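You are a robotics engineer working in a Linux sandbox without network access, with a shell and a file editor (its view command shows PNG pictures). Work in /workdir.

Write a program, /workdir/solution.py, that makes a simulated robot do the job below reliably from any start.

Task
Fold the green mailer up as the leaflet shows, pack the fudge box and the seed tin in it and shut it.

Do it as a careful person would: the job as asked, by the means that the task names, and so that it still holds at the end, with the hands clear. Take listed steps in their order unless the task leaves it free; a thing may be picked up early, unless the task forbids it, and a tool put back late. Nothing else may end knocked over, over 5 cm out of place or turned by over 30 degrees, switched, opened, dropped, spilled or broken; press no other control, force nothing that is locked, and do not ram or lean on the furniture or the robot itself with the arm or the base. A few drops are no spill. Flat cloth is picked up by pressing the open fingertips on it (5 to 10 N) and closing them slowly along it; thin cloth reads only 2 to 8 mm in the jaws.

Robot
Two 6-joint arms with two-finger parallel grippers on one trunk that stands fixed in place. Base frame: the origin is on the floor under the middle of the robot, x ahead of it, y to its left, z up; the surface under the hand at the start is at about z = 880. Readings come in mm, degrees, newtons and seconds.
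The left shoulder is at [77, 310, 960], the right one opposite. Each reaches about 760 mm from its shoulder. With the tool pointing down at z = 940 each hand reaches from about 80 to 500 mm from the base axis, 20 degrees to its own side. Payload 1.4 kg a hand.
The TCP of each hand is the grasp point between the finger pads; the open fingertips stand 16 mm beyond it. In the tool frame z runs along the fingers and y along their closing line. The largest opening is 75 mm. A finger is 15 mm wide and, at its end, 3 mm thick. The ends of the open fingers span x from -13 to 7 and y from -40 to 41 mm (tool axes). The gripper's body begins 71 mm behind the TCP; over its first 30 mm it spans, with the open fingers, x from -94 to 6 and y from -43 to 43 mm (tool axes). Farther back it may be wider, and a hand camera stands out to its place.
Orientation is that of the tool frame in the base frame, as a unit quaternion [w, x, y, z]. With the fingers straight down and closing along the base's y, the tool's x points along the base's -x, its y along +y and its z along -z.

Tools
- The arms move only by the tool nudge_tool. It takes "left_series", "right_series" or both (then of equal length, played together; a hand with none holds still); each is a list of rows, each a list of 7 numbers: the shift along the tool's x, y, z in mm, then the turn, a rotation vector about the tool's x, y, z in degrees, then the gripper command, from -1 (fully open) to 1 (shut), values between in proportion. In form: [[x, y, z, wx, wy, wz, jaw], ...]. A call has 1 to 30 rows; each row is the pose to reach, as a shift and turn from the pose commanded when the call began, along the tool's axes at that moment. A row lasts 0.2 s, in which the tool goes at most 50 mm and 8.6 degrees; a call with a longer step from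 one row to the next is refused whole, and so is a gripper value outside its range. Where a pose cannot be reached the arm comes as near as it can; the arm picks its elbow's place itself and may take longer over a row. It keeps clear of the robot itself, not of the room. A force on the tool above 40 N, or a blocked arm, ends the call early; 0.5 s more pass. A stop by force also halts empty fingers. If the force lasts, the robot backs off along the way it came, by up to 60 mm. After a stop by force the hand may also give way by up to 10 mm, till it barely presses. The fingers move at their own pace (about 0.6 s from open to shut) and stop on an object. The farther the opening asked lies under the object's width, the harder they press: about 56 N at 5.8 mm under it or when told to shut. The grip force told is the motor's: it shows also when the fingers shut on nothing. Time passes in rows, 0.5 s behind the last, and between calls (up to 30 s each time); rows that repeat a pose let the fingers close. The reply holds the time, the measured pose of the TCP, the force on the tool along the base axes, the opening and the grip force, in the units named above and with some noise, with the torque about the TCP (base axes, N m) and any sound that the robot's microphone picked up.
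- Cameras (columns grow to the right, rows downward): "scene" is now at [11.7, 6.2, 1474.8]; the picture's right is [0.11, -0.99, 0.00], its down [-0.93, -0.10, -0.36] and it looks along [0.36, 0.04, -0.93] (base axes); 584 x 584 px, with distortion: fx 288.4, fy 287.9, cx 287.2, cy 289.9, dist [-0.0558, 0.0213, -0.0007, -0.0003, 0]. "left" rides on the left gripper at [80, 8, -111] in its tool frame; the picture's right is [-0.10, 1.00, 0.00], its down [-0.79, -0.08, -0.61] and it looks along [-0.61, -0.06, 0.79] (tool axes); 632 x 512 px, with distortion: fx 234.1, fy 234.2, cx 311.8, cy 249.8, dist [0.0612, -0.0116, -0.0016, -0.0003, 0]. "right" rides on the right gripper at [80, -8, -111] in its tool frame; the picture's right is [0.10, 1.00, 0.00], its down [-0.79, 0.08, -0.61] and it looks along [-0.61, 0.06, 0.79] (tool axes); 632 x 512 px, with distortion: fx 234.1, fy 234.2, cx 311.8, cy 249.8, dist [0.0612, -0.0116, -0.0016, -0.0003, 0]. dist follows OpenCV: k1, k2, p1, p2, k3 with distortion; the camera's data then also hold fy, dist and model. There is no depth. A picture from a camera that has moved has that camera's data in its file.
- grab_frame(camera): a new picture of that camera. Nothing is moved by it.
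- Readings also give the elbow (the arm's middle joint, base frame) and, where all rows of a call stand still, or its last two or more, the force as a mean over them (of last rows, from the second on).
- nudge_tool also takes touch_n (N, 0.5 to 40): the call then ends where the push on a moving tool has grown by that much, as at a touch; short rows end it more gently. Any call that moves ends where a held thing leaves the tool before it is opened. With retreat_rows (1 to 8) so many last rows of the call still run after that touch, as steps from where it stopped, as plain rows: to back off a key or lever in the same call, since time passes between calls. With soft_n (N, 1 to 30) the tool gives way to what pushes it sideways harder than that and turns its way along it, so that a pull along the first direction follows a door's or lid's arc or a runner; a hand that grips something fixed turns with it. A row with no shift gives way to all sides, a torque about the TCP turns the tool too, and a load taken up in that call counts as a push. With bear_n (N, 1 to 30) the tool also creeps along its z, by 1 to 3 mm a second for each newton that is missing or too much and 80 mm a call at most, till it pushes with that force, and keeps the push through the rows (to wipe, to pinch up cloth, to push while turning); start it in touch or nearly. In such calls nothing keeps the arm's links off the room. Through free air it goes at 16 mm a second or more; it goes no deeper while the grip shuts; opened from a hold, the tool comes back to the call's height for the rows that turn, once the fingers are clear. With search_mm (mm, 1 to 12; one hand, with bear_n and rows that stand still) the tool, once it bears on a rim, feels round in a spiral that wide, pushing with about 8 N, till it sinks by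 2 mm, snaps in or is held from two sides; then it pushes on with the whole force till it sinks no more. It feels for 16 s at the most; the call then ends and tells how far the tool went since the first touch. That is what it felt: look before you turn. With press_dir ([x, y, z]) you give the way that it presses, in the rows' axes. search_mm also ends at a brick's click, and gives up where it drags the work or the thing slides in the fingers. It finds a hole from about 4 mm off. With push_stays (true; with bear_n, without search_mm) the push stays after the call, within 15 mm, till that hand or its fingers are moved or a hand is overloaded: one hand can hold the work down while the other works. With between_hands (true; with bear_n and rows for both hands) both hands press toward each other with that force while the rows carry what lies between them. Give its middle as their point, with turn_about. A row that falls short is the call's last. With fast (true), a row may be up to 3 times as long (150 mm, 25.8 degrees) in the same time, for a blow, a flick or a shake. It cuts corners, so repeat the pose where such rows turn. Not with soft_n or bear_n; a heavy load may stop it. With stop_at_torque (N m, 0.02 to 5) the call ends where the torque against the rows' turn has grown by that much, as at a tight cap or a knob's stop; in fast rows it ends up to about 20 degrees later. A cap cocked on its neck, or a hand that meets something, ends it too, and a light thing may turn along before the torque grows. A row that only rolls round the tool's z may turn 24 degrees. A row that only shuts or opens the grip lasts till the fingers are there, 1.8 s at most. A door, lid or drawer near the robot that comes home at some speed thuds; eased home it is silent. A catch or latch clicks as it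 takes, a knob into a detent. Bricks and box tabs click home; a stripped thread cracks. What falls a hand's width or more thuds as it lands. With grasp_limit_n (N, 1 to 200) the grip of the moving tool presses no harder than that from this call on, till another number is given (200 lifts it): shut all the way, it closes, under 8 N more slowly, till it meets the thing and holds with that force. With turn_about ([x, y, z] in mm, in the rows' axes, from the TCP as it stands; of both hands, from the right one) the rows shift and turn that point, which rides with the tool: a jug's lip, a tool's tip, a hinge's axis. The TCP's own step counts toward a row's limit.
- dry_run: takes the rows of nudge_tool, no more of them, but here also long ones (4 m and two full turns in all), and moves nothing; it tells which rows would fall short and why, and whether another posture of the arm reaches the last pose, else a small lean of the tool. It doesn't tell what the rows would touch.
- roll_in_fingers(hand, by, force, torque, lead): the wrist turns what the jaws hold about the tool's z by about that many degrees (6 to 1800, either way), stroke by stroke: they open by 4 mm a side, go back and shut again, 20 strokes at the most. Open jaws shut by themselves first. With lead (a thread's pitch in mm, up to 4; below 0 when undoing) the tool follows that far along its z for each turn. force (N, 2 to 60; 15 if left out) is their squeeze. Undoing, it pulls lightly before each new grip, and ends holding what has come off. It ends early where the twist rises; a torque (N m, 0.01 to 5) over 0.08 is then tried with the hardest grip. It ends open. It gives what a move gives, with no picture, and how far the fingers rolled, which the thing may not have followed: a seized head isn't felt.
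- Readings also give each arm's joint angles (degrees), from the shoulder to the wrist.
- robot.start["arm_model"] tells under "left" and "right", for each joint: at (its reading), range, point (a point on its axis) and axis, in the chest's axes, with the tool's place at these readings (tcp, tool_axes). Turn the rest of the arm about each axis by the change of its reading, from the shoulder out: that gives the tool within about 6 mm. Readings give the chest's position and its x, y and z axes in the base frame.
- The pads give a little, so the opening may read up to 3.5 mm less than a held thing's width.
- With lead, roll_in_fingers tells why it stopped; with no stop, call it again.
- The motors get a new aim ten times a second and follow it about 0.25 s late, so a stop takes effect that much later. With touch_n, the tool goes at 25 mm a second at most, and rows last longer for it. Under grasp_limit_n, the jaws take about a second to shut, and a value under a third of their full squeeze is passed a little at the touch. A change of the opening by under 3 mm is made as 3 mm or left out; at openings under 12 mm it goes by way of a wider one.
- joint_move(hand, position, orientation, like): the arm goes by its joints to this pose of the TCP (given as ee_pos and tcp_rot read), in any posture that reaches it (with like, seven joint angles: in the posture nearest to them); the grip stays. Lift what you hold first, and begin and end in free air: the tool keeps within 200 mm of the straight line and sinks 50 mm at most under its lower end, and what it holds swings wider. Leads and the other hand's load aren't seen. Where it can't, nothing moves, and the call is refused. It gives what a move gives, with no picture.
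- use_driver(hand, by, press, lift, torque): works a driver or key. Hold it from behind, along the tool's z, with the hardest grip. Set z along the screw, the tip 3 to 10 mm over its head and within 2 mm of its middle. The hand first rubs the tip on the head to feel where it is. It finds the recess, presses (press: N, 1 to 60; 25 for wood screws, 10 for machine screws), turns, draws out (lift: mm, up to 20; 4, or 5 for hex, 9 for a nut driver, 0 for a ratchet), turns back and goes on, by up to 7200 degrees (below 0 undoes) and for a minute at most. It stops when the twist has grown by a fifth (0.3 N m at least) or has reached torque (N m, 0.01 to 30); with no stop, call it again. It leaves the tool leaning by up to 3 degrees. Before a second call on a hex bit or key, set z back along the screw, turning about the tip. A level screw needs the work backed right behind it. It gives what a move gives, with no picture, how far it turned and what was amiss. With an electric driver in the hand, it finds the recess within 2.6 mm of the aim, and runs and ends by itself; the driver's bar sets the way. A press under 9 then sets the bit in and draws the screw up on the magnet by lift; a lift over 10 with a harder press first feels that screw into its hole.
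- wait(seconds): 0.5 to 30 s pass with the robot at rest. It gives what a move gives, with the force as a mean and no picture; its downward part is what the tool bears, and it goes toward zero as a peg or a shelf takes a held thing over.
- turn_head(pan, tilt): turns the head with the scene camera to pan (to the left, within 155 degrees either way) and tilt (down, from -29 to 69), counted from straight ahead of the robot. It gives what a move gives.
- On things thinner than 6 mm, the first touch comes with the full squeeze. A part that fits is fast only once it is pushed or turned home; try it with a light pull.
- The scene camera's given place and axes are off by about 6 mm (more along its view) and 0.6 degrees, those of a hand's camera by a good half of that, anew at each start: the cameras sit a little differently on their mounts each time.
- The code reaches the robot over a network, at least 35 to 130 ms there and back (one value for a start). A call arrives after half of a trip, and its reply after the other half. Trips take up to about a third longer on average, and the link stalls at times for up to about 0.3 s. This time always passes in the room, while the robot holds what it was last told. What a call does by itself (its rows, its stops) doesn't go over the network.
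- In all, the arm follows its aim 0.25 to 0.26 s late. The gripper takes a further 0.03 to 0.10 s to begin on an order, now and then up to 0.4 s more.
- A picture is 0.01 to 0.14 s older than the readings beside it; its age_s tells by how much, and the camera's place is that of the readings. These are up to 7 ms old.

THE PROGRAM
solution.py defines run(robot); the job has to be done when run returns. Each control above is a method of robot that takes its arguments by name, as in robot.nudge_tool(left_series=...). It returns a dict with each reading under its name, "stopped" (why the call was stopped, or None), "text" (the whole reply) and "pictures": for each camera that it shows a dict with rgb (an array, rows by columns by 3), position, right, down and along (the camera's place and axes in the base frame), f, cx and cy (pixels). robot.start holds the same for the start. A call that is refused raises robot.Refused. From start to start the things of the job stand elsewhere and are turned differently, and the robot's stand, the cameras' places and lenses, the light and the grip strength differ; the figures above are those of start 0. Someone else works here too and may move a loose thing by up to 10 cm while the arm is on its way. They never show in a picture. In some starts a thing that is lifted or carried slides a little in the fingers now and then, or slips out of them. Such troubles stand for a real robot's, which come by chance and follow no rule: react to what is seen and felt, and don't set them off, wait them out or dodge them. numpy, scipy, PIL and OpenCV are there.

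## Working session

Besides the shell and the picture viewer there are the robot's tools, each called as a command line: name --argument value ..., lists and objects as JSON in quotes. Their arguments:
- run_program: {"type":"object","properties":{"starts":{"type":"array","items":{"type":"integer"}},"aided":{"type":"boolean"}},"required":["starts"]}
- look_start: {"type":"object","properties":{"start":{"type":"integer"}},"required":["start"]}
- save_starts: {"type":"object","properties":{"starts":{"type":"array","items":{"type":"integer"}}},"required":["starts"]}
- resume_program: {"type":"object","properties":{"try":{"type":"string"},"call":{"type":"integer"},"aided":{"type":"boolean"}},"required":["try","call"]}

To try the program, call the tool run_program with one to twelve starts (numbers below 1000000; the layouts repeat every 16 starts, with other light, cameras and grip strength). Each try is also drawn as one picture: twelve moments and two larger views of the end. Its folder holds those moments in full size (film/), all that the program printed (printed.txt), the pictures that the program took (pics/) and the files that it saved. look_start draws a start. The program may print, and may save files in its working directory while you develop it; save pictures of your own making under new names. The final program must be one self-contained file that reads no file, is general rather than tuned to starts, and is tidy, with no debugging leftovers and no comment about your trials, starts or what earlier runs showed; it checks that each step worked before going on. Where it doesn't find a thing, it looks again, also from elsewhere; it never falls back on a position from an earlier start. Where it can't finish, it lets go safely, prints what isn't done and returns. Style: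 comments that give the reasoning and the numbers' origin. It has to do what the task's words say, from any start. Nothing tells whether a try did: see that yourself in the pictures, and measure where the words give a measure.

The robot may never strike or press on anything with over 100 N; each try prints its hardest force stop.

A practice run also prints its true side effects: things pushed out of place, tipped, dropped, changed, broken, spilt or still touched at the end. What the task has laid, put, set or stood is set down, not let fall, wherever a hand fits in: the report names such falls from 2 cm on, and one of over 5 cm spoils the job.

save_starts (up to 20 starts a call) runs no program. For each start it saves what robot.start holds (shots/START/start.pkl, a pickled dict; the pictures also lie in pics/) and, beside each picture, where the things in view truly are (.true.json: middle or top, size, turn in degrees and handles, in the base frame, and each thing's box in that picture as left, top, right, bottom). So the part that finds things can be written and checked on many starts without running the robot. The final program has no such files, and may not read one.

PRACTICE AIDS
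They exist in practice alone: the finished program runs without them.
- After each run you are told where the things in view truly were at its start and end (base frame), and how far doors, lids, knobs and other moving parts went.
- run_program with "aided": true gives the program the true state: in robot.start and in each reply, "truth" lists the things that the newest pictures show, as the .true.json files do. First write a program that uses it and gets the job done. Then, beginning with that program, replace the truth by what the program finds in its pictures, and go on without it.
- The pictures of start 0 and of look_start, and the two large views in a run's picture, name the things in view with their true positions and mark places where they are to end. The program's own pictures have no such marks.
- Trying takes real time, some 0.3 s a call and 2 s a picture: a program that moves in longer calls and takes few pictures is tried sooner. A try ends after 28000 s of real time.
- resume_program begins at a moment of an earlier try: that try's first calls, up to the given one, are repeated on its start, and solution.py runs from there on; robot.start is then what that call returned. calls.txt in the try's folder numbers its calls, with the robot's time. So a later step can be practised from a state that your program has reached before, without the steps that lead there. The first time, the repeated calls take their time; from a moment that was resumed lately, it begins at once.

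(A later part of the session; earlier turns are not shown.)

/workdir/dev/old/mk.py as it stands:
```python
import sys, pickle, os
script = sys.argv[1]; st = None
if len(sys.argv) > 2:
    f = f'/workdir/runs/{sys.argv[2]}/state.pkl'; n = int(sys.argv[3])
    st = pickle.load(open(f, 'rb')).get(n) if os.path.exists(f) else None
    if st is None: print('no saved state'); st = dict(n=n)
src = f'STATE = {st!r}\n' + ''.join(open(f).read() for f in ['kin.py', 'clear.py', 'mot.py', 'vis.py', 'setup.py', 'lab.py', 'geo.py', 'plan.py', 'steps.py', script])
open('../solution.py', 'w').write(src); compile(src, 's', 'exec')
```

```bash
cd /workdir; sed -n 461,911p src/f_job.py
```

```text
        self.release(self.left)

    def at_side(self, arm, u, z, lean, gap=0, force=(0, 0)):
        """An aim in the cross-section of a side wall, with the jaws closing in that plane. The
        gripper's body points toward the lid, so it is tilted away from it."""
        return self.aim(arm, (u, -20, z), turn(V, lean) @ leaning(0, 18, -90), gap,
                        (force[0], 0, force[1]))

    def astride_side(self, arm, inner, outer, force=(0, 0)):
        """The same, given by the places (u, z) of the two fingertips."""
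        du, dz = np.subtract(outer, inner)
        return self.at_side(arm, *np.add(inner, outer) / 2, np.degrees(np.arctan2(-dz, du)),
                            np.hypot(du, dz), force)

    def raise_side(self, arm, grip, roll, pitch, height):
        """The other hand tips the mailer by its grip; a finger goes under the side at this height
        and stands it up, and the jaws take it between them."""
        holder = self.other(arm)
        names = [f'{arm.name} {name}' for name in SIDE]
        if self.fold(names[2]) > 40:
            # Rolled before but not locked, it stands like a hook, which the open jaws go round.
            self.approach({arm: lambda: self.astride_side(arm, (106, 96), (144, 32)).withdrawn(50)})
            self.move({arm: [self.astride_side(arm, (106, 96), (144, 32))]})
            self.expect({names[0]: 88})
        else:
            self.approach({arm: lambda: self.at_side(arm, 268, height + 35, 52)})
            self.move({arm: [self.at_side(arm, 265, height, 52)],
                       holder: [self.tilted(holder, grip, roll, pitch)]}, step=30, hold=1)
            self.move({arm: [self.at_side(arm, 222, height, 52)]})
            arc = [self.at_side(arm, 108.4 + 112 * cosd(angle) + 4 * sind(angle),
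                                1.5 + 112 * sind(angle) - 4 * cosd(angle),
                                52 - max(angle - 70, 0) / 4, force=(-sind(angle), cosd(angle)))
                   for angle in (12 + height / 3, 28, 42, 56, 70, 85, 98)]
            self.expect(dict(zip(names, (90, 28, 15))))
            self.sprung = dict(zip(names, (50, 10, 10)))
            self.move({arm: arc, holder: [self.tilted(holder, grip, 0, pitch).pressing(-8 * Z)]},
                      step=30)
        self.move({arm: [self.astride_side(arm, (73, 100), (118, 56), (-1.5, -1))],
                   holder: [self.tilted(holder, grip, 0, -pitch / 10).pressing(-5 * Z)]}, step=12)

    def roll_over(self, arm):
        """The outer finger backs the wall, the inner one rolls its top over the ears. Squeezed at
        its foot, the inner wall's tabs click into the slots of the base."""
        self.expect({f'{arm.name} {name}': angle for name, angle in (
            ('front ear', 90), ('back ear', 90), ('wall top', 81), ('inner wall', 99))})
        self.sprung = {f'{arm.name} {name}': angle for name, angle in zip(SIDE, (51, 35, 62))}
        if arm is self.right:
            self.sprung['back'] = 73
        self.expect({'front': 89.5, 'back': 89.5})
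        self.move({arm: [self.astride_side(arm, (58, 76), (111, 43), (0, -2)),
                         self.astride_side(arm, (55, 58), (111, 33), (0, -2))]}, step=16)
        self.move({arm: [self.astride_side(arm, (57, 38), (111, 22), (0, -1)),
                         self.astride_side(arm, (72, 17), (111, 13))]}, step=16)
        # When all goes well, the hand stays within 7 mm of its aim.
        if np.linalg.norm(self.lag(arm)) > 15:
            raise Trouble('the side does not roll over')
        clicks = self.clicks
        for go in range(4):
            self.move({arm: [self.at_side(arm, 99 + go, 10, -2, 30)]}, step=16, hold=1)
            self.move({arm: [self.at_side(arm, 102 + go, 10, 0)]}, hold=3)
            # Outer wall, ear and inner wall lie within 9.5 mm once the tabs are over their slots.
            if self.width(arm) < 12:
                # A light grip slides down the outer wall and takes the inner one along. The jaws
                # do not always ease off unless they open a little first.
                grip = self.at_side(arm, 105, 11, 0)
                rows = [grip.opened(13)] * 3 + [grip] * 6 if go else [grip] * 2
                self.move({arm: rows + [self.at_side(arm, 105, 9, 0, force=(0, -11))]},
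                          step=6, hold=1, grasp_limit_n=7)
                self.move({arm: [self.at_side(arm, 105, z, 0, 30) for z in (8, 25)]},
                          step=10, hold=1, grasp_limit_n=200)
            if self.clicks > clicks:
                self.clicked.add(arm)
                return
        raise Trouble('the tabs do not click')

    def side_locked(self, arm):
        """Locked, the three creases add up to 270 degrees; else they spring back to about 150."""
        angles = [self.fold(f'{arm.name} {name}') for name in SIDE]
        return arm in self.clicked and angles[0] > 80 and sum(angles) > 220

    def lock_right_side(self):
        """The back wall still leans out and holds its ear too high for the side to roll over it.
        So the left hand pulls it upright by the other ear."""
        left, right = self.left, self.right

        def on_ear(wall):
            folds = {'back': wall, 'right back ear': self.fold('left back ear')}
            frame = folded('right back ear', folds)  # aims are written for the right hand
            return self.aim(left, apply(frame, (149, 110.5, CARD / 2)),
                            frame[:3, :3] @ turn(Z, -38) @ turn(U, 90))

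        self.slide(390, 130)
        self.raise_side(right, self.hold_front([left]), 11.5, 10, 30)
        # While the left hand changes its grip, only friction on the table holds the mailer against
        # the side's spring. That takes some 4 N on the ears, which hold the hand 6 mm up.
        for _ in range(3):
            if self.lag(right)[2] < 6:
                self.move({right: [right.aim.moved(shift(-3 * Z))]})
        before = self.box.pose
        self.release(left)
        self.approach({left: lambda: on_ear(self.fold('back')).withdrawn(55).opened(35)})
        if apart(before, self.box.pose)[0] > 15:
            raise Trouble('the mailer has slid away')
        self.pinch(left, on_ear(self.fold('back')))
        # Past upright, the wall itself would be in the way of the side's top.
        self.move({left: [on_ear(86), on_ear(87).pressing(-6 * Z)]}, step=8, swing=5, hold=1)
        self.expect({'back': 87})
        self.look()
        self.roll_over(right)
        self.release(right)
        self.release(left, 35)

    def hold_right_side(self):
        right = self.right
        self.approach({right: lambda: self.at_side(right, 105, 25, 0, 40).withdrawn(65)})
        grip = self.at_side(right, 105, 25, 0)
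        self.pinch(right, grip)
        self.move({right: [grip.pressing(-6 * Z)]})
        return grip

    def push_wing_back(self):
        """Lifting the lid has bent its left wing forward, where the rising side would catch it."""
        def before_wing(wing, lid):
            point = self.on_panel('right wing', {'right wing': wing, 'lid': lid}, 138, 195, 7)
            return self.aim(self.left, point, turn(V, 52) @ leaning(0, 18, -90))

        self.approach({self.left: lambda: before_wing(45, 0).withdrawn(60)})
        self.expect({'left wing': -5, 'lid': -4})
        # The lid's crease gives nearly as much as the wing's.
        self.move({self.left: [before_wing(45, 0), before_wing(-32, -22)]}, hold=5)
        self.move({self.left: [before_wing(-8, -8), before_wing(-8, -8).withdrawn(70)]})

    def lock_left_side(self):
        self.slide(390, 130)
        grip = self.hold_right_side()
        if not self.ears_in(self.left):
            self.fold_ears(self.left)
        for _ in range(3):
            if self.fold('left wing') > 2:
                self.push_wing_back()
                self.watch(self.left)
                self.look()
        self.raise_side(self.left, grip, 8, 0, 6)
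        self.look()
        self.roll_over(self.left)
        self.release(self.left)
        self.release(self.right)

    # -------------------------------------------------------------------------------------- goods

    def spot(self, view, name, near, half):
        """A good as the view shows it. With wood all round, it lies not on the board but lower."""
        def at_height(place, board):
            return level(*place[:2, 3], self.box.pose[2, 3] + board + GOODS[name][2] / 2,
                         yaw_of(place))

        good = find_good(view, name, at_height(near, BOARD), half)
        if good is not None:
            around = apply(good, np.insert(SQUARE * GOODS[name][:2] * [0.3, 0.9], 2, -10, axis=1))
            columns, rows = view.project(around).T
            if map_coordinates(view.wood(good[:3, 3]), [rows, columns], order=0).all():
                return find_good(view, name, at_height(good, 0), 20)
        return good

    def find(self, name):
        """Look for a good with the scene camera: with the arms aside, and with the head turned."""
        for pan in (None, -30, 30, 0):
            if pan is not None:
                for arm in self.arms:
                    self.park(arm)
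                self.robot.turn_head(pan=pan, tilt=65)
            good = self.spot(self.view(), name, MIDDLE, 380)
            if good is not None:
                return good
        raise Trouble(f'the {name} is not to be seen')

    def pack(self, name, u, squeeze):
        """Take a good by its long sides and set it down u mm to the right of the base's middle.
        There the hand must lean 28 degrees away from the open lid. If it cannot take the good at
        that slant, the good touches down with one end and swivels level in the light grip."""
        def grip(arm, slant, angle):
            foot = good @ level(0, 0, -GOODS[name][2] / 2, angle)
            return Box(foot, {}).aim(arm, (0, 0, 4), leaning(0, slant, -90), OPEN)

        def stances(how):
            aim = grip(*how)
            return [{how[0]: aim.withdrawn(*off)} for off in ((0, 0), (0, 45), (55, 30))]

        def best_grip():
            while sites:
                self.slide_tray(sites[0], (25, 5))
                clear = [how for how in product(self.arms[::-1], (28, 40, 14, 0), (90, -90))
                         if all(self.clear_of_mailer(how[0], s[how[0]]) for s in stances(how))]
                with suppress(Trouble):
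                    return self.choose(clear, stances)
                sites.pop(0)
            raise Trouble(f'the {name} lies out of reach')

        def place():
            return self.aim(arm, (-arm.side * u, 6, CARD + 4), leaning(0, max(how[1], 28), -90))

        def holds():
            return self.width(arm) > GOODS[name][1] - 7

        def check_grip():
            if not holds():
                raise Trouble(f'the {name} is not in the hand')

        def set_down(aim, above):
            self.move({arm: [aim.withdrawn(0, above), aim.withdrawn(0, 15), aim]}, hold=1)
            self.move({arm: [aim.opened(63)] * 2}, grasp_limit_n=200)
            self.move({arm: [aim.opened(63).withdrawn(20, 55)]}, step=30)

        # The tray stands well away from the goods, but so that the right hand reaches into it.
        sites = [60, 95]
        good = self.find(name) if self.goods[name] is None else self.goods[name]
        for _ in range(5):
            how = best_grip()
            arm = how[0]
            if arm is self.left:
                self.park(self.right)
            self.travel(arm, grip(*how).withdrawn(55, 30))
            before, good = good, self.spot(self.view(arm), name, good, 120)
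            if good is None:
                self.park(arm)
                good = self.find(name)
            if (apart(before, good) < [15, 20]).all():
                break
        else:
            raise Trouble(f'the {name} does not lie still')
        self.goods[name] = good
        self.travel(arm, grip(*how).withdrawn(0, 45))
        self.move({arm: [grip(*how)]}, step=15, hold=1)
        taken = arm.aim.opened(0)
        self.move({arm: [taken]}, grasp_limit_n=squeeze)
        check_grip()
        load = [(x, 0, 12 - x * sind(how[1]), 32) for x in (-30, 0, 30)]
        try:
            self.move({arm: [taken.withdrawn(0, 35)]}, step=15)
            check_grip()
            self.travel(arm, place().withdrawn(0, 100), load)
            check_grip()
            self.look()
            set_down(place(), 90)
        finally:
            if arm.aim.gap == 0 and holds():  # something went wrong on the way: put it back
                self.travel(arm, taken.withdrawn(0, 35), load)
                set_down(taken, 30)

    def is_packed(self, name):
        """Whether the scene camera shows the good on the base, clear of walls and wings."""
        near = self.box.pose @ shift((CARD + GOODS[name][2] / 2) * Z)
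        good = find_good(self.view(), name, near, 60, light=0.6)  # the lid shades it
        if good is None:
            return False
        corners = np.insert(SQUARE * GOODS[name][:2] / 2, 2, 0, axis=1)
        return bool((np.abs(apply(inv(near) @ good, corners)[:, :2]) < [88, 72]).all())

    # ---------------------------------------------------------------------------------------- lid

    def on_panel(self, name, folds, u, v, inside=0):
        """A point of the blank, inside mm off the middle of the card, with these folds changed."""
        return apply(folded(name, {**self.box.folds, **folds}), (u, v, CARD / 2 + inside))

    def take_flap(self):
        """The left hand holds the lid by the tuck flap."""
        def grip():
            tilt = self.fold('back') + self.fold('lid') + self.fold('flap') - 90
            return self.aim(self.left, self.on_panel('flap', {}, 60, 286.5),
                            turn(U, tilt) @ leaning(50, 0, 0))

        self.approach({self.left: lambda: grip().withdrawn(60).opened(50)})
        self.pinch(self.left, grip())

    def fold_flap(self):
        """One left finger pushes the flap over, till the other comes down behind the lid and the
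        jaws can squeeze the two together. The right hand, which holds the lid, bears the push.
        So as to twist that grip little, the finger pushes high up and near the middle."""
        left, right, held = self.left, self.right, self.right.aim

        def jaws(angle, gap=58, force=0, radius=48):
            tilt = turn(U, self.fold('back') + self.fold('lid') - 90)
            axes = tilt @ leaning(65, 10, 180)
            # The finger's lower corner, which does the pushing, is 6 mm under its middle.
            finger = self.on_panel('flap', {'flap': angle}, 18, 261.5 + radius, -3) + 6 * Z
            return self.aim(left, finger - gap / 2 * axes[:, 1], axes, gap,
                            -force * (turn(U, angle) @ tilt)[:, 1])

        self.travel(left, jaws(-28, radius=100))
        self.expect({'flap': 65})
        self.move({left: [jaws(-28)]})
        # The flap goes no further than 115 degrees.
        for angle, gap in ((8, 58), (32, 58), (55, 58), (90, 58), (108, 54), (120, 45)):
            push = jaws(angle, gap, 5)
            bracing = held.pressing(-push.force * [1, 1, 0] * (angle < 90))
            self.move({left: [push], right: [bracing]})
            if self.lag(left)[2] > 15:
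                raise Trouble('the flap does not give way')
        self.move({left: [left.aim]}, hold=5)
        self.move({left: [jaws(105, 62), jaws(80, 62), jaws(55, 62), jaws(40, 62, radius=85)]})

    def fork(self, arm, u, inside, gap=62, lid=None):
        """The aim of jaws that reach over the lid's edge from the side."""
        lid = self.fold('lid') if lid is None else lid
        posture = (75, 0, 180) if arm is self.right else (55, 0, 0)
        return self.aim(arm, self.on_panel('lid', {'lid': lid}, u, 193.5, inside),
                        turn(U, self.fold('back') + lid - 90) @ leaning(*posture), gap)

    def take_wing(self, arm):
        """The open jaws come from behind the wing and slide over the lid's edge, which wedges the
        wing in; shut, they press it flat against the lid."""
        self.approach({arm: lambda: self.fork(arm, 180, -48)})
        self.expect({arm.name + ' wing': 170})
        self.move({arm: [self.fork(arm, *at) for at in ((140, -48), (130, -10), (100, 8))]},
                  step=18)
        self.move({arm: [self.fork(arm, 68, 8)]}, step=12)
        self.move({arm: [self.fork(arm, 68, 2, 0)]}, hold=3)

    def leave_wing(self, arm):
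        """Pressed flat for some seconds, the wing springs back to about 100 degrees."""
        self.expect({arm.name + ' wing': 100})
        self.move({arm: [self.fork(arm, *at) for at in [(68, 2)] * 3 + [(110, 8), (160, 0)]]},
                  step=16)

    def fold_lid_edges(self):
        left, right = self.left, self.right

        def holding(lid):
            return self.fork(right, 68, 2, 0, lid)

        self.slide_tray(0, (20, 4))
        self.take_flap()
        self.take_wing(right)
        self.release(left)
        # Seen edge-on and against the leaflet, the held lid is misjudged by up to 7 degrees.
        upright = {name: self.fold(name) for name in ('back', 'lid')}
        self.take_wing(left)
        self.expect(upright)
        self.move({left: [left.aim]}, hold=15)
        self.leave_wing(left)
        self.fold_flap()
        # A push on the upright lid would only slide the mailer. Held as it is now, the lid can be
        # swung forward, and then keeps a slant on which a finger can bear down.
        most = self.choose((55, 50, 45, 40), lambda lid: [{right: holding(lid)}], 0, 1)
        rest = 0.6 * most - 6
        self.move({right: [holding(lid) for lid in np.linspace(self.fold('lid'), most, 7)[1:]]},
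                  hold=6)
        self.move({right: [holding(lid) for lid in np.linspace(most, rest, 4)[1:]]})
        self.expect({'lid': rest})
        self.leave_wing(right)

    def lid_edges_in(self):
        return (min(self.fold('left wing'), self.fold('right wing')) > 86 and self.fold('flap') > 48
                and self.fold('lid') > 12)

    def shut(self):
        """The flap has to be bent past square to get in behind the front wall. So the left hand
        draws the lid half down, takes the corner of lid and flap between its jaws and squeezes it
        while it guides the flap in; a right finger keeps the mailer from sliding away."""
        left, right = self.left, self.right

        def jaws(pitch):
            return turn(U, pitch) @ leaning(27, 0, 180)

        def on_lid(lid, pitch, depth=40, gap=54, force=0):
            """The far finger on the lid, depth mm from its corner."""
            off = 1.5 + depth * sind(max(pitch - lid, 0))
            point = self.on_panel('lid', {'lid': lid}, 0, 261.5 - depth, -off)
            return self.aim(left, point + gap / 2 * jaws(pitch)[:, 1], jaws(pitch), gap, -force * Z)

        def drawing(lid):
            # The pad rubs down the lid as it goes, which holds the light mailer on the table. But
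            # the flap's edge would jam on the near finger unless that has risen past it by then.
            return on_lid(lid, np.interp(lid, [16, 36], [20, -5]),
                          np.interp(lid, [8, 40, 50], [5, 10, 18]), OPEN)

        def check_way():
            # When all goes well, the hand stays within 7 mm of its aim.
            if np.linalg.norm(self.lag(left)) > 12:
                raise Trouble('the lid has jammed')

        def astride(lid, flap, force=0):
            back = self.on_panel('lid', {'lid': lid}, 0, 221.5, -1.5)
            front = self.on_panel('flap', {'lid': lid, 'flap': flap}, 0, 301.5, -1.5)
            return self.aim(left, (back + front) / 2, jaws(lid + flap / 2 - 90),
                            np.linalg.norm(back - front), force * V)

        def backstop(force=0, off=0):
            return self.aim(right, (25, 71 + off, 42), leaning(50, -15, -80), 0, -force * V)

        self.slide_tray()
        start = min(self.fold('lid'), 45) - 7
        self.approach({left: lambda: drawing(start).withdrawn(65),
                       right: lambda: backstop(off=24).withdrawn(45)})
        self.expect({'lid': 90, 'flap': 90})
        self.sprung = {'lid': 42, 'flap': 68}
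        self.move({left: [drawing(start)], right: [backstop(off=13), backstop()]})
        self.move({left: [drawing(lid) for lid in np.linspace(start, 50, 7)[1:]]}, step=8, hold=1)
        check_way()
        self.move({left: [astride(56, 66)]}, step=12)
        for force, *way in ((2, (52, 85)), (4, (55, 97), (57, 109)), (4, (66, 109)),
                            (3, (73, 108))):
            check_way()
            self.move({left: [astride(*angles, force) for angles in way], right: [backstop(force)]},
                      step=12, hold=1)
        self.move({left: [on_lid(74, 25), on_lid(77, 10), on_lid(84, 0), on_lid(90, -8, force=3),
                          on_lid(91, -8, force=10)]}, step=8, hold=6)
        self.move({left: [on_lid(90, -8).withdrawn(0, up) for up in (0, 8, 25, 60)],
                   right: [backstop(off=20), backstop(off=24).withdrawn(45)]}, step=12)

    def let_go(self):
        """Open both hands and take them away, as far as that can still be done."""
        for action, arm in product((self.release, self.park), self.arms):
            try:
                action(arm)
            except (Trouble, self.robot.Refused) as trouble:
                print(f'The {arm.name} hand stays where it is: {trouble}.')

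    def steps(self):
        """What is to be done, how, and what shows that it is done."""
        return [
            ('raise the front wall', self.raise_front, lambda: self.fold('front') > 78),
            # At first the finger would lift the base, so that is held. Then the lid sweeps over the
            # base, and holding the side panel next to it is enough.
            ('lift the lid', lambda: self.raise_back(45, 76, 0), lambda: self.fold('back') > 25),
            ('raise the back wall', lambda: self.raise_back(178, 136, 20),
             lambda: self.fold('back') > 57),
            ('fold the left ears in', self.fold_left_ears, lambda: self.ears_in(self.left)),
            ('fold the right ears in', self.fold_right_ears, lambda: self.ears_in(self.right)),
            ('lock the right side', self.lock_right_side, lambda: self.side_locked(self.right)),
            ('lock the left side', self.lock_left_side, lambda: self.side_locked(self.left)),
            # 9 N carry the light carton and leave it whole; the tin bears more.
            ('pack the fudge box', lambda: self.pack('fudge box', -34, 9),
             lambda: self.is_packed('fudge box')),
            ('pack the seed tin', lambda: self.pack('seed tin', 38, 16),
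             lambda: self.is_packed('seed tin')),
            ('fold wings and flap in', self.fold_lid_edges, self.lid_edges_in),
            ('shut the lid', self.shut, lambda: self.fold('lid') > 86 and self.fold('flap') > 80)]


def run(robot):
    packer = Packer(robot)
    steps = packer.steps()
    try:
        packer.get_ready()
        while steps:
            packer.step(*steps[0])
            steps.pop(0)
    except (Trouble, robot.Refused) as trouble:
        print(f'Stopped: {trouble}. Not done: {"; ".join(step[0] for step in steps)}.')
        packer.let_go()
```

```bash
cd /workdir; ls shots | head -50; ls shots/9 shots/9/pics 2>/dev/null; ls runs | tail -5; ls dev; cat dev/map9.py | head -60
```

```text
0
1
10
11
12
13
14
15
2
3
4
5
6
7
8
9
shots/9:
pics
start.pkl

shots/9/pics:
000_left.json
000_left.png
000_left.true.json
000_right.json
000_right.png
000_right.true.json
000_scene.json
000_scene.png
000_scene.true.json
079_start107
079_start108
079_start109
079_start110
079_start111
L
beam.py
c1.pkl
c2.pkl
c5.pkl
c6.pkl
c7.pkl
cal1.py
cal2.py
camerr.py
camlib.py
chk.py
clear.py
core.py
e_.py
ed.py
fake.py
fg1.py
fg2.py
fg3.py
fing.py
fit0.py
fit1.py
fl1.py
fviews.pkl
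g1.py
g1x.py
g2.py
g2x.py
g3.py
g3x.py
g4.py
g5.py
g6.py
gcases.pkl
gcases2.pkl
geo.py
goods_list.py
hcases.pkl
how.py
how2.py
ip.py
k1.pkl
k1.py
k2.py
kin.py
lab.py
lg
map16.py
map7.py
map9.py
mk.py
mont.py
mot.py
o1.py
o10.py
o11.pkl
o11.py
o12.py
o13.py
o14.pkl
o14.py
o15.py
o16.py
o17.py
o18.py
o19.py
o2.py
o20.py
o21.py
o3.pkl
o3.py
o4.py
o5.py
o6.py
o7.py
o8.py
o9.py
off.py
old
opt.py
p1.py
p2.py
p3.py
p4.py
p5.py
p6.py
p7.py
pcases.pkl
pk1.py
pk2.py
plan.py
plan_views.py
pm.py
probe1.py
probe2.py
scases.pkl
setup.py
sites.py
sm
steps.py
stiff.py
tips.py
top.py
tr.py
tv.py
vis.py
wrap.py
x1.py
x2.py
x3.py
exec(open('core.py').read())
fs=sorted(glob.glob('/workdir/runs/079_start105/pics/*scene.png')); print(fs)
ims=[]
for f in (fs[1],fs[2]):
    v=View(pic(f)); c=np.array([300,350,741.]); n=375; cell=2
    im=v.from_above(v.rgb,c,cell,n).astype(np.uint8)   # rows along y, cols along x
    im=np.ascontiguousarray(im.transpose(1,0,2)[::-1,::-1])  # x up, y left
    def px(x,y): return int(n-(y-c[1])/cell), int(n-(x-c[0])/cell)
    for x in range(-400,1100,100):
        cv2.line(im,px(x,-400),px(x,1100),(255,255,255) if x else (255,0,0),1); cv2.putText(im,str(x),(2,px(x,0)[1]-2),0,.4,(255,255,0),1)
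    for y in range(-400,1200,100):
        cv2.line(im,px(-450,y),px(1050,y),(255,255,255) if y else (255,0,0),1); cv2.putText(im,str(y),(px(0,y)[0]+2,745),0,.4,(255,255,0),1)
    b=Box(level(213,495,740,-12),{})
    for F,p in zip(b.frames(),PANELS.values()): cv2.polylines(im,[np.array([px(*q[:2]) for q in apply(F,p.corners)])],True,(0,255,255),1)
    cv2.polylines(im,[np.array([px(*q) for q in ((-81,-420),(145,-420),(145,420),(-81,420))])],True,(255,0,255),1)
    ims.append(im)
Image.fromarray(np.hstack(ims)).save('/tmp/v.png')
tr=json.load(open(glob.glob('/workdir/shots/9/pics/*scene.true.json')[0])); tr=tr if isinstance(tr,list) else tr['things']
for t in tr:
    if 'green mailer ' not in t['name'] or 'leaflet' in t['name']: print({k:v for k,v in t.items() if k in('name','centre','size','yaw')})
s=start_of(9); print({k:v for k,v in s.items() if 'pos' in k or 'head' in k})
```

look_start --start 9

```text
t: 0.0
left_ee_pos: [320.8, 470.3, 952.8]
left_tcp_rot: [0.003, -0.003, 1.0, -0.002]
left_force: [-0.2, 0.1, -0.6]
left_ft_torque: [0.02, 0.02, 0.0]
left_width: 75.0
left_finger_force: 0.1
left_joint angles: [-29.4, 16.9, 0.0, 91.2, 71.7, 89.6, -29.1]
left_elbow: [143.9, 348.1, 1213.2]
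right_ee_pos: [314.4, -347.2, 973.0]
right_tcp_rot: [-0.003, 0.003, 1.0, -0.002]
right_force: [-0.6, 0.1, 0.3]
right_ft_torque: [0.02, 0.01, 0.02]
right_width: 75.0
right_finger_force: 0.0
right_joint angles: [-8.9, 6.8, 0.0, 99.1, 74.4, 90.3, -8.6]
right_elbow: [110.0, -308.1, 1222.0]
chest position: [-0.1, 0.1, 960.0]
chest axes: [[1.0, 0.0, 0.0], [0.0, 1.0, 0.0], [0.0, 0.0, 1.0]]
head pan, tilt: [52.7, 59.8]
pictures: runs/080_start9/pics/000_scene.png, runs/080_start9/pics/000_right.png, runs/080_start9/pics/000_left.png
```

View /workdir/runs/080_start9/pics/000_scene.png

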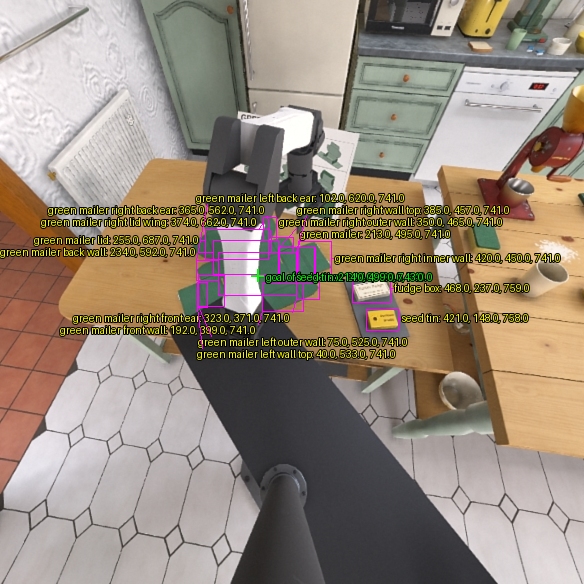

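```bash
cd /workdir/dev; export OMP_NUM_THREADS=1 OPENBLAS_NUM_THREADS=1; cat core.py; python3 map9.py
```

```text
import glob, json, pickle, time, os
from PIL import Image
for f in sorted(glob.glob('/workdir/src/[a-z]_*.py')): exec(compile(open(f).read(), f, 'exec'))
np.set_printoptions(precision=1, suppress=True, linewidth=220)
def pic(path):
    d = json.load(open(path[:-4] + '.json')); d['rgb'] = np.array(Image.open(path).convert('RGB')); return d
def start_of(st): return pickle.load(open(f'/workdir/shots/{st}/start.pkl', 'rb'))
NAMES = {'front wall': 'front', 'back wall': 'back', 'lid': 'lid', 'tuck flap': 'flap'}
for w in ('left', 'right'):
    NAMES.update({f'{w} {k}': f'{w} {k}' for k in ('front ear', 'back ear', 'outer wall', 'wall top', 'inner wall')}); NAMES[f'{w} lid wing'] = f'{w} wing'
def overlay(view, box, path=None):
    im = cv2.resize(view.rgb.astype(np.uint8), None, fx=2, fy=2, interpolation=cv2.INTER_CUBIC)
    for F, p in zip(box.frames(), PANELS.values()):
        cv2.polylines(im, [np.round((view.project(apply(F, p.rim)) * 2 + .5) * 8).astype(np.int32)], True, (255, 255, 255), 1, cv2.LINE_AA, 3)
    for q in view.outline(box, 3)[2]: cv2.circle(im, tuple(np.round(q * 2 + .5).astype(int).tolist()), 2, (255, 0, 255), -1)
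    if path: Image.fromarray(im).save(path)
    return im
['/workdir/runs/079_start105/pics/000_scene.png', '/workdir/runs/079_start105/pics/005_scene.png', '/workdir/runs/079_start105/pics/007_scene.png', '/workdir/runs/079_start105/pics/009_scene.png', '/workdir/runs/079_start105/pics/011_scene.png']
{'name': 'green mailer', 'centre': [213.0, 495.0, 741.0], 'size': [216.0, 133.0, 3.0], 'yaw': -12.0}
{'name': 'fudge box', 'centre': [468.0, 237.0, 759.0], 'size': [105.0, 50.0, 20.0], 'yaw': -25.0}
{'name': 'seed tin', 'centre': [421.0, 148.0, 758.0], 'size': [80.0, 52.0, 19.0], 'yaw': -32.0}
{'left_ee_pos': [320.8, 470.3, 952.8], 'right_ee_pos': [314.4, -347.2, 973.0], 'chest position': [-0.1, 0.1, 960.0], 'head pan, tilt': [52.7, 59.8]}
```

View /tmp/v.png

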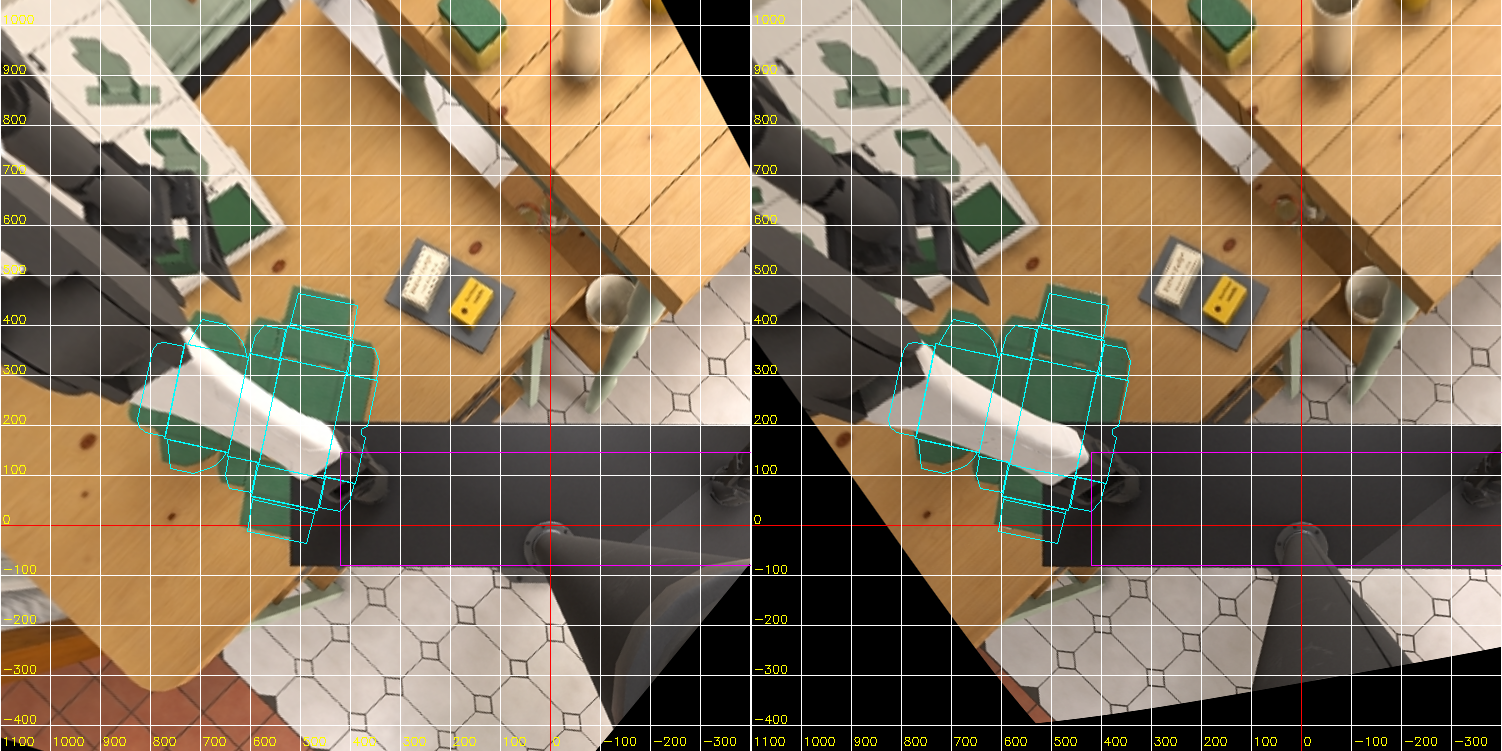

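```bash
cd /workdir/dev; cat mk.py; echo ------; cat wrap.py; echo ------; cat sites.py; echo ------; cat fake.py; echo -----; cat L sm; cat chk.py
```

```text
"""mk.py final | mk.py LAST [try:step ...]"""
import sys, glob, pickle, zlib, base64
src = ''.join(open(f).read() + '\n' for f in sorted(glob.glob('/workdir/src/[a-z]_*.py')))
import re
src = re.sub(r'\n{4,}', '\n\n\n', src).rstrip() + '\n'
if sys.argv[1] != 'final':
    states = []
    extra = ''.join(open(a).read() for a in sys.argv[2:] if a.endswith('.py'))
    for a in [a for a in sys.argv[2:] if not a.endswith('.py')]:
        t, k = a.split(':'); d = pickle.load(open(f'/workdir/runs/{t}/state.pkl', 'rb'))[int(k)]; states.append(d); print(t, 'call', d['n'])
    blob = base64.b64encode(zlib.compress(pickle.dumps(states))).decode() if states else ''
    src += open('/workdir/dev/wrap.py').read() + f'\nLAST = {int(sys.argv[1])}\nSTATES = {blob!r}\n' + extra
compile(src, 's', 'exec'); open('/workdir/solution.py', 'w').write(src)
------

# ======================================================================== development wrapper
import builtins, pickle, sys, time, zlib, base64, traceback
np.set_printoptions(precision=1, suppress=True, linewidth=250)
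NAMES = {'front wall': 'front', 'back wall': 'back', 'lid': 'lid', 'tuck flap': 'flap'}
for _w in ('left', 'right'):
    NAMES.update({f'{_w} {k}': f'{_w} {k}' for k in ('front ear', 'back ear', 'outer wall', 'wall top', 'inner wall')}); NAMES[f'{_w} lid wing'] = f'{_w} wing'
SHORT = {n: 'TILT' if n == 'base' else ''.join(w[0] for w in n.split()).upper() if ' ' in n else n[:2].upper() for n in PANELS}
def log(*a):
    with open('log.txt', 'a') as f: builtins.print(*a, file=f)
def print(*a): log('!!', *a); builtins.print(*a)
FINE = 1.5
def ints(v): return '[' + ' '.join(f'{x:.1f}' if FINE < 1 else str(int(round(x))) for x in v) + ']'

class Spy:
    def __init__(s, robot):
        s.robot, s.start, s.Refused, s.n, s.p = robot, robot.start, robot.Refused, 0, None
        s.ang, s.shown, s.things, s.t, s.pending = {}, {}, {}, robot.start['t'], None; s.note(robot.start)
    def note(s, r):
        s.t = r.get('t', s.t); s.fresh = set()
        for t in r.get('truth', []):
            s.things[t['name']] = t
            if 'now' in t and t['name'][13:] in NAMES: s.ang[NAMES[t['name'][13:]]] = t['now']; s.fresh.add(NAMES[t['name'][13:]])
    def flush(s):
        if not s.pending: return
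        (n, where, r, hands), s.pending = s.pending, None; p = s.p; Mi = inv(p.box.pose); out = f'[{n} {r["t"]:.0f}] {where}'
        for arm in p.arms:
            if arm.name in hands:
                at = apply(Mi @ arm.true_pose(arm.read(r)), TIP * Z)
                out += f" {arm.name[0]}{ints(at)} d{ints(apply(Mi @ arm.aim.pose, TIP * Z) - at)} F{ints(Mi[:3, :3] @ r[arm.name + '_force'])} w{r[arm.name + '_width']:.1f}" + (f"/{r[arm.name + '_finger_force']:.0f}" if r[arm.name + '_finger_force'] > 2 else '')
        m = s.things.get('green mailer')
        if m:
            ms = f" M{ints(m['centre'])}{m['yaw']:.0f}".replace('.0', '') + (f"/{m['tilt']}" if m.get('tilt') else '')
            if ms != s.__dict__.get('ms'): out += ms; s.ms = ms
        for k, a in s.ang.items():
            if abs(a - s.shown.get(k, 0)) > FINE: out += f' {SHORT[k]}={a:.{int(FINE < 1)}f}'; s.shown[k] = a
        log(out)
        extra = [l for l in r['text'].split('\n') if not l.startswith(('t:', 'stops so far', 'left_', 'right_', 'chest', 'head', 'truth')) and 'joints allow' not in l]
        if extra: log('   >>', ' | '.join(extra)[:330])
    def __getattr__(s, name):
        def call(**k):
            s.flush(); f = sys._getframe(1); chain = []
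            while f and f.f_code.co_name != 'run':
                if f.f_code.co_name not in ('play', 'move', 'step', '<lambda>', 'call'): chain.append(f'{f.f_code.co_name}:{f.f_lineno}' if not chain else f.f_code.co_name)
                f = f.f_back
            try: r = getattr(s.robot, name)(**k)
            except s.Refused as e: log('   REFUSED', name, chain, e); raise
            finally: s.n += 1
            s.note(r)
            if name != 'grab_frame': s.pending = (s.n, '<'.join(chain[:2]), r, [h for h in ('left', 'right') if h + '_series' in k or k.get('hand') == h])
            return r
        return call

GOES = 4
class Dev(Packer):
    def step(s, what, action, done):
        n = [0]
        def counted():
            n[0] += 1
            if n[0] > GOES: raise RuntimeError('no more goes')
            action()
        super().step(what, counted, done)
    def picture(s, camera):
        v = super().picture(camera); v.tag = (s.robot.n, camera); return v
    def view(s, arm=None):
        v = super().view(arm); s.taken.append((v.tag, v.pose.copy())); return v
    def look(s):
        s.taken = []; before, seen = s.box, s.seen; G = [s.box.folds, s.seen, {**s.box.folds, **s.sprung}]; G = [f for k, f in enumerate(G) if f not in G[:k]]; t0 = time.time(); super().look(); r = s.robot; m = r.things.get('green mailer')
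        where = sys._getframe(1).f_code.co_name; out = f'   look {r.n} {where} moved{to_six(inv(before.pose) @ s.box.pose)[[0, 1, 5]]}'
        if m: out += f" err{to_six(inv(level(*m['centre'][:2], 740, m['yaw'])) @ s.box.pose)[[0, 1, 5]]}"
        for k in PANELS:
            if before.folds.get(k, 0) != seen.get(k, 0) or (m and abs(s.fold(k) - r.ang.get(k, 0)) > 5): out += f' {SHORT[k]}={s.fold(k):.0f}/{r.ang.get(k, 0):.0f}'
        log(out + f' {time.time() - t0:.0f}s')
        s.looks.append(dict(guesses=G, n=r.n, where=where, views=list(s.taken), pose=before.pose, folds=before.folds, seen=seen, truth=dict(r.ang), M=m, out=tuple(s.box), things={k: r.things.get(k) for k in GOODS}))
        pickle.dump(s.looks, open('looks.pkl', 'wb'))
    def save(s, k):
        d = dict(k=k, n=s.robot.n, arms=[dict(errors=a.errors, command=a.command, mount=a.mount, aim=tuple(a.aim), adrift=a.adrift) for a in s.arms], box=tuple(s.box), ang=dict(s.robot.ang),
                 clicked=[a.name for a in s.clicked], rest={n: v for n, v in s.__dict__.items() if n not in ('clicked', 'robot', 'reply', 'left', 'right', 'arms', 'box', 'table', 'looks', 'states', 'taken')}, table=(s.table.centre, np.clip(s.table.map, 0, 60).astype(np.uint8)), t=s.robot.t)
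        s.states[k] = d; pickle.dump(s.states, open('state.pkl', 'wb'))
    def load(s, d):
        for a, e in zip(s.arms, d['arms']): a.__dict__.update(e); a.aim = Aim(*e['aim'])
        s.box = Box(*d['box']); s.__dict__.update(d['rest']); s.table = Table.__new__(Table); s.table.centre, s.table.map = d['table'][0], d['table'][1].astype(np.float32)
        s.clicked = {a for a in s.arms if a.name in d.get('clicked', ['right'] * (d['k'] > 5) + ['left'] * (d['k'] > 6))}
        s.robot.n = d['n']; s.robot.ang = {**d['ang'], **s.robot.ang}; s.robot.shown = dict(s.robot.ang)

def run(robot):
    spy = Spy(robot); first = 0
    if STATES:
        states = pickle.loads(zlib.decompress(base64.b64decode(STATES)))
        d = min(states, key=lambda d: np.abs(d['arms'][0]['command'][:3, 3] - robot.start['left_ee_pos']).sum() + abs(d['t'] - robot.start['t']) * 10)
        spy.start = dict(robot.start, pictures={h: dict(right=U, down=V, along=Z, position=Z) for h in ('left', 'right')})
    p = spy.p = Dev(spy); p.looks, p.states, p.taken = [], {}, []
    try:
        if STATES: p.load(d); first = d['k']
        else:
            p.get_ready(); spy.flush(); m = spy.things.get('green mailer')
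            log('CAL', *[a.errors.round(1).tolist() for a in p.arms], m and to_six(inv(level(*m['centre'][:2], 740, m['yaw'])) @ p.box.pose))
        if 'experiment' in globals(): experiment(p); spy.flush(); return
        for k, step in enumerate(p.steps()):
            if first <= k <= LAST:
                spy.flush(); log(f'== {k} {step[0]} from call {spy.n} t={spy.t:.0f}'); p.save(k); p.step(*step)
        spy.flush(); log(f'== {LAST + 1} end from call {spy.n} t={spy.t:.0f}'); p.save(LAST + 1)
    except Exception as e:
        spy.flush(); log('FAILED', traceback.format_exc().splitlines()[-1], [f'{f.name}:{f.lineno}' for f in traceback.extract_tb(e.__traceback__)][1:])
------
"""site.py step x,y,yaw ... : least joint margins in a step at given sites"""
import sys; A=sys.argv[1:]; sys.argv=sys.argv[:1]
exec(open('fake.py').read().split("LIMIT = 8")[0]); LIMIT=-99
FOLDS=[]
def prep():
    global OUT, find_good
    OUT=['']; p=Fake(Robot(0)); p.box=Box(level(360,130,740,-90),{}); p.travel=lambda arm,goal,load=(): setattr(arm,'aim',goal) or setattr(arm,'command',arm.command_for(goal)); p.slide=lambda *a:None; p.slide_tray=lambda *a:None; p.free_way=lambda *a:()
    return p
p=prep(); p.pack=lambda *a:None
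for k,(w,a,d) in enumerate(p.steps()):
    FOLDS.append(dict(p.box.folds))
    if k==3: p.box=Box(level(390,130,740,-90),p.box.folds)
    if k==7: p.box=Box(level(385,55,740,-90),p.box.folds)
    a()
for k in map(int,A[0].split(',')):
  for s in A[1:]:
    x,y,yaw=map(float,s.split(',')); p=prep(); p.box=Box(level(x,y,740,yaw),FOLDS[k]); low={}
    for arm in p.arms:
        def cf(aim,arm=arm):
            q,m=arm.angles_for(aim); mm=np.minimum(q-arm.LOW,arm.HIGH-q); j=mm.argmin()+1 if mm.min()<m+1.5 else 0
            if m<low.get(arm.name,(99,))[0]: low[arm.name]=(round(m),f'q{j}',(caller().split('<')+[''])[1])
            return arm.chain(q)[0][0]
        arm.command_for=cf
    try: p.steps()[k][1]()
    except Trouble as e: low['x']=e
    print(k,s,low)
------
"""Reach check: the job on a perfect kinematic robot.  fake.py [-v] starts..."""
exec(open('core.py').read())
import sys, traceback
from multiprocessing import Pool
LOUD = '-v' in sys.argv
def things(st):
    tr = json.load(open(glob.glob(f'/workdir/shots/{st}/pics/*scene.true.json')[0])); tr = tr if isinstance(tr, list) else tr['things']; return {t['name']: t for t in tr}
class Robot:
    class Refused(Exception): pass
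    def __init__(s, st): s.start = start_of(st); s.t = 0
    def nudge_tool(s, fast=False, grasp_limit_n=None, **k):
        for name, rows in k.items():
            P = [np.eye(4)] + [from_six(np.array(r[:6])) for r in rows]
            worst = np.max([apart(A, B) for A, B in zip(P, P[1:])], 0) / (3 if fast else 1)
            if (worst > [50, 8.6]).any() or max(abs(r[6]) for r in rows) > 1: OUT.append(f'   ROW TOO LONG {caller()} {worst} {max(abs(r[6]) for r in rows)}')
        s.t += len(rows) * .2 + .6
        return dict(s.start, stopped=None, text='click' if grasp_limit_n == 7 else '', left_width=5, right_width=5)
    def joint_move(s, **k): return dict(s.start)
def caller():
    f = sys._getframe(1); chain = []
    while f and f.f_code.co_name != 'one':
        if f.f_code.co_name not in ('play', 'move', 'step', '<lambda>', 'nudge_tool'): chain.append(f'{f.f_code.co_name}:{f.f_lineno}')
        f = f.f_back
    return '<'.join(chain[:3])
class Fake(Packer):
    def look(s): s.seen = s.box.folds
    def view(s, arm=None): return None
    def lag(s, arm): s.nl = getattr(s, "nl", 0) + 1; return Z * 2.5 * (s.nl % 3 == 0)
    def upward_force(s, arm): return 0
    def width(s, arm): return 50 if arm.aim.gap == 0 and ('pack' in caller() or 'holds' in caller()) else max(arm.aim.gap, 2)
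    def push_blank(s):
        look = s.look
        def moved():
            look()
            if 'approach' not in caller(): s.box = Box(level(*{310: (322, 140, 740, -72), 329: (337, 183, 740, -103)}[round(s.box.pose[0, 3])]), {})
        s.look = moved; super().push_blank(); del s.look
    def find(s, name): return s.goods[name]
    def spot(s, v, name, near, half): return s.goods[name]
    def play(s, rows, **o):
        n = max(map(len, rows.values())); res = []
        for k in range(n):
            st = {a: rows[a][min(k, len(rows[a]) - 1)] if a in rows else a.aim for a in s.arms}; B = {}; r = {}
            for a, aim in st.items(): q, m = a.angles_for(aim); (c,), rad = a.balls(q, aim.gap); B[a] = (c, rad); r[a.name[0] + 'joint'] = m; r[a.name[0] + 'table'] = (c[:, 2] - rad)[8:].min() - 740
            for a in rows: r[a.name[0] + 'plate'] = self_clearance(*B[a], (np.zeros((1, 3)), 0)).min()
            r['arms'] = (np.linalg.norm(B[s.left][0][:, None] - B[s.right][0], axis=2) - B[s.left][1][:, None] - B[s.right][1]).min() - 38
            res.append({k: v for k, v in r.items() if k == 'arms' or k[0] in [a.name[0] for a in rows]})
        low = {k: round(min(r[k] for r in res)) for k in res[0]}; low = {k: v for k, v in low.items() if v < LIMIT}
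        if low: OUT.append(f'   {caller()} {low}')
        return super().play(rows, **o)
    def free_way(s, *a, **k):
        way = super().free_way(*a, **k); t = f'   site{len(way)} {way[-1][:2, 3]} {yaw_of(way[-1]):.0f}'; OUT[0] += t * (t != getattr(s, 'lt', '')); s.lt = t; return way
def table_of(st, blank):
    ds = [d for d in sorted(glob.glob('/workdir/runs/*_start*')) if int(d.split('start')[1]) % 16 == st and d > '/workdir/runs/048' and os.path.exists(d + '/state.pkl') and 0 in pickle.load(open(d + '/state.pkl', 'rb')) and len(glob.glob(d + '/pics/00[1-9]_scene.png'))]
    v = View(pic(glob.glob(ds[-1] + '/pics/00[1-9]_scene.png')[0]) if ds else start_of(st)['pictures']['scene'])
    v.pose = blank.pose @ inv(search_box(v, blank, 40, np.arange(-4, 5), 3)[1].pose) @ v.pose
    t = Table(v, blank)
    if not ds: OUT[0] += ' (no parked picture)'
    return t
LIMIT = 8 if LOUD else 2
def one(st):
    global OUT, find_good
    OUT = [f'#### {st}']; T = things(st); p = Fake(Robot(st)); m = T['green mailer']; t0 = time.time()
    p.goods = {n: level(*T[n]['centre'], T[n]['yaw']) for n in GOODS}; find_good = lambda v, n, near, half: p.goods[n]
    blank = Box(level(*m['centre'][:2], 740, m['yaw']), {})
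    p.table = table_of(st, blank)
    try:
        for a in p.arms: p.park(a)
        p.box = blank
        if '-c' in sys.argv:
            for a in p.arms:
                for aim in p.viewpoints(a, 0): p.travel(a, aim)
                p.park(a)
        for what, action, done in p.steps():
            try: action()
            except Trouble as e:
                if 'slid out' not in str(e): raise
                OUT.append('   slid out'); action()
            for a in p.arms: p.watch(a)
            if LOUD: OUT.append(f'  {what} t={p.robot.t:.0f}')
    except Exception as e: OUT.append(f'   FAILED {e!r} {[f"{f.name}:{f.lineno}" for f in traceback.extract_tb(e.__traceback__)][1:]}')
    OUT[0] += f'  t={p.robot.t:.0f} cpu={time.time() - t0:.0f}'
    return '\n'.join(OUT)
if __name__ == '__main__':
    with Pool(os.cpu_count()) as pool:
        for o in pool.imap(one, [int(a) for a in sys.argv[1:] if a[0] != '-']): print(o)
-----
#!/bin/bash
# L run from to : log between step headers
grep -v 'travel:\|feel_table' /workdir/runs/$1/log.txt | sed -E 's/<counted//; s/; the commanded pose is now the measured one//; s/ \(the readings are from after the stop\)//; s/ [0-9]+s$//' | awk -v a="$2" -v b="$3" '/^== /{k=$2} k>=a && k<=b' | grep -v '^!! .*stopped in row' | cut -c1-${4:-185}
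#!/bin/bash
# summary of the logs of a run number
for d in /workdir/runs/$1_*; do echo "#### $(basename $d)"; grep -E '^==|^!!|>>|FAILED|REFUSED|look [0-9]+ step' $d/log.txt | grep -v 'heard: click' | sed -E 's/ from call / @/; s/look [0-9]+ step //; s/ [0-9]+s$//; s/; the commanded pose is now the measured one//; s/ (L|R)(F|B)E=8[0-9]\/(89|90)//g' | cut -c1-${2:-170}; done
"""chk.py run: for each start, the scene picture after packing and the last one"""
import sys,glob,os
from PIL import Image, ImageDraw
ds=sorted(glob.glob(f'/workdir/runs/{sys.argv[1]}_*'),key=lambda d:int(d.split('start')[1])); W=250
im=Image.new('RGB',(W*6,2*190*((len(ds)+5)//6)))
for k,d in enumerate(ds):
    fs=sorted(glob.glob(d+'/pics/*.png')); names=[os.path.basename(f)[4:-4] for f in fs]
    lone=[fs[i] for i in range(1,len(fs)-1) if names[i]=='scene' and names[i+1]!='left']
    last=[f for f in fs if 'scene' in f][-1]
    for j,f in enumerate((lone[-1] if lone else last,last)):
        p=Image.open(f).convert('RGB').crop((170,190,420,380)); ImageDraw.Draw(p).text((3,3),d.split('start')[1],fill='white'); im.paste(p,(W*(k%6),190*(2*(k//6)+j)))
im.save('/tmp/v.png')
```

```bash
cd /workdir/dev; sed -i 's/^GOES = 4/GOES = 7/' wrap.py; python3 mk.py 10; wc -l ../solution.py
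```

```text
1931 ../solution.py
```

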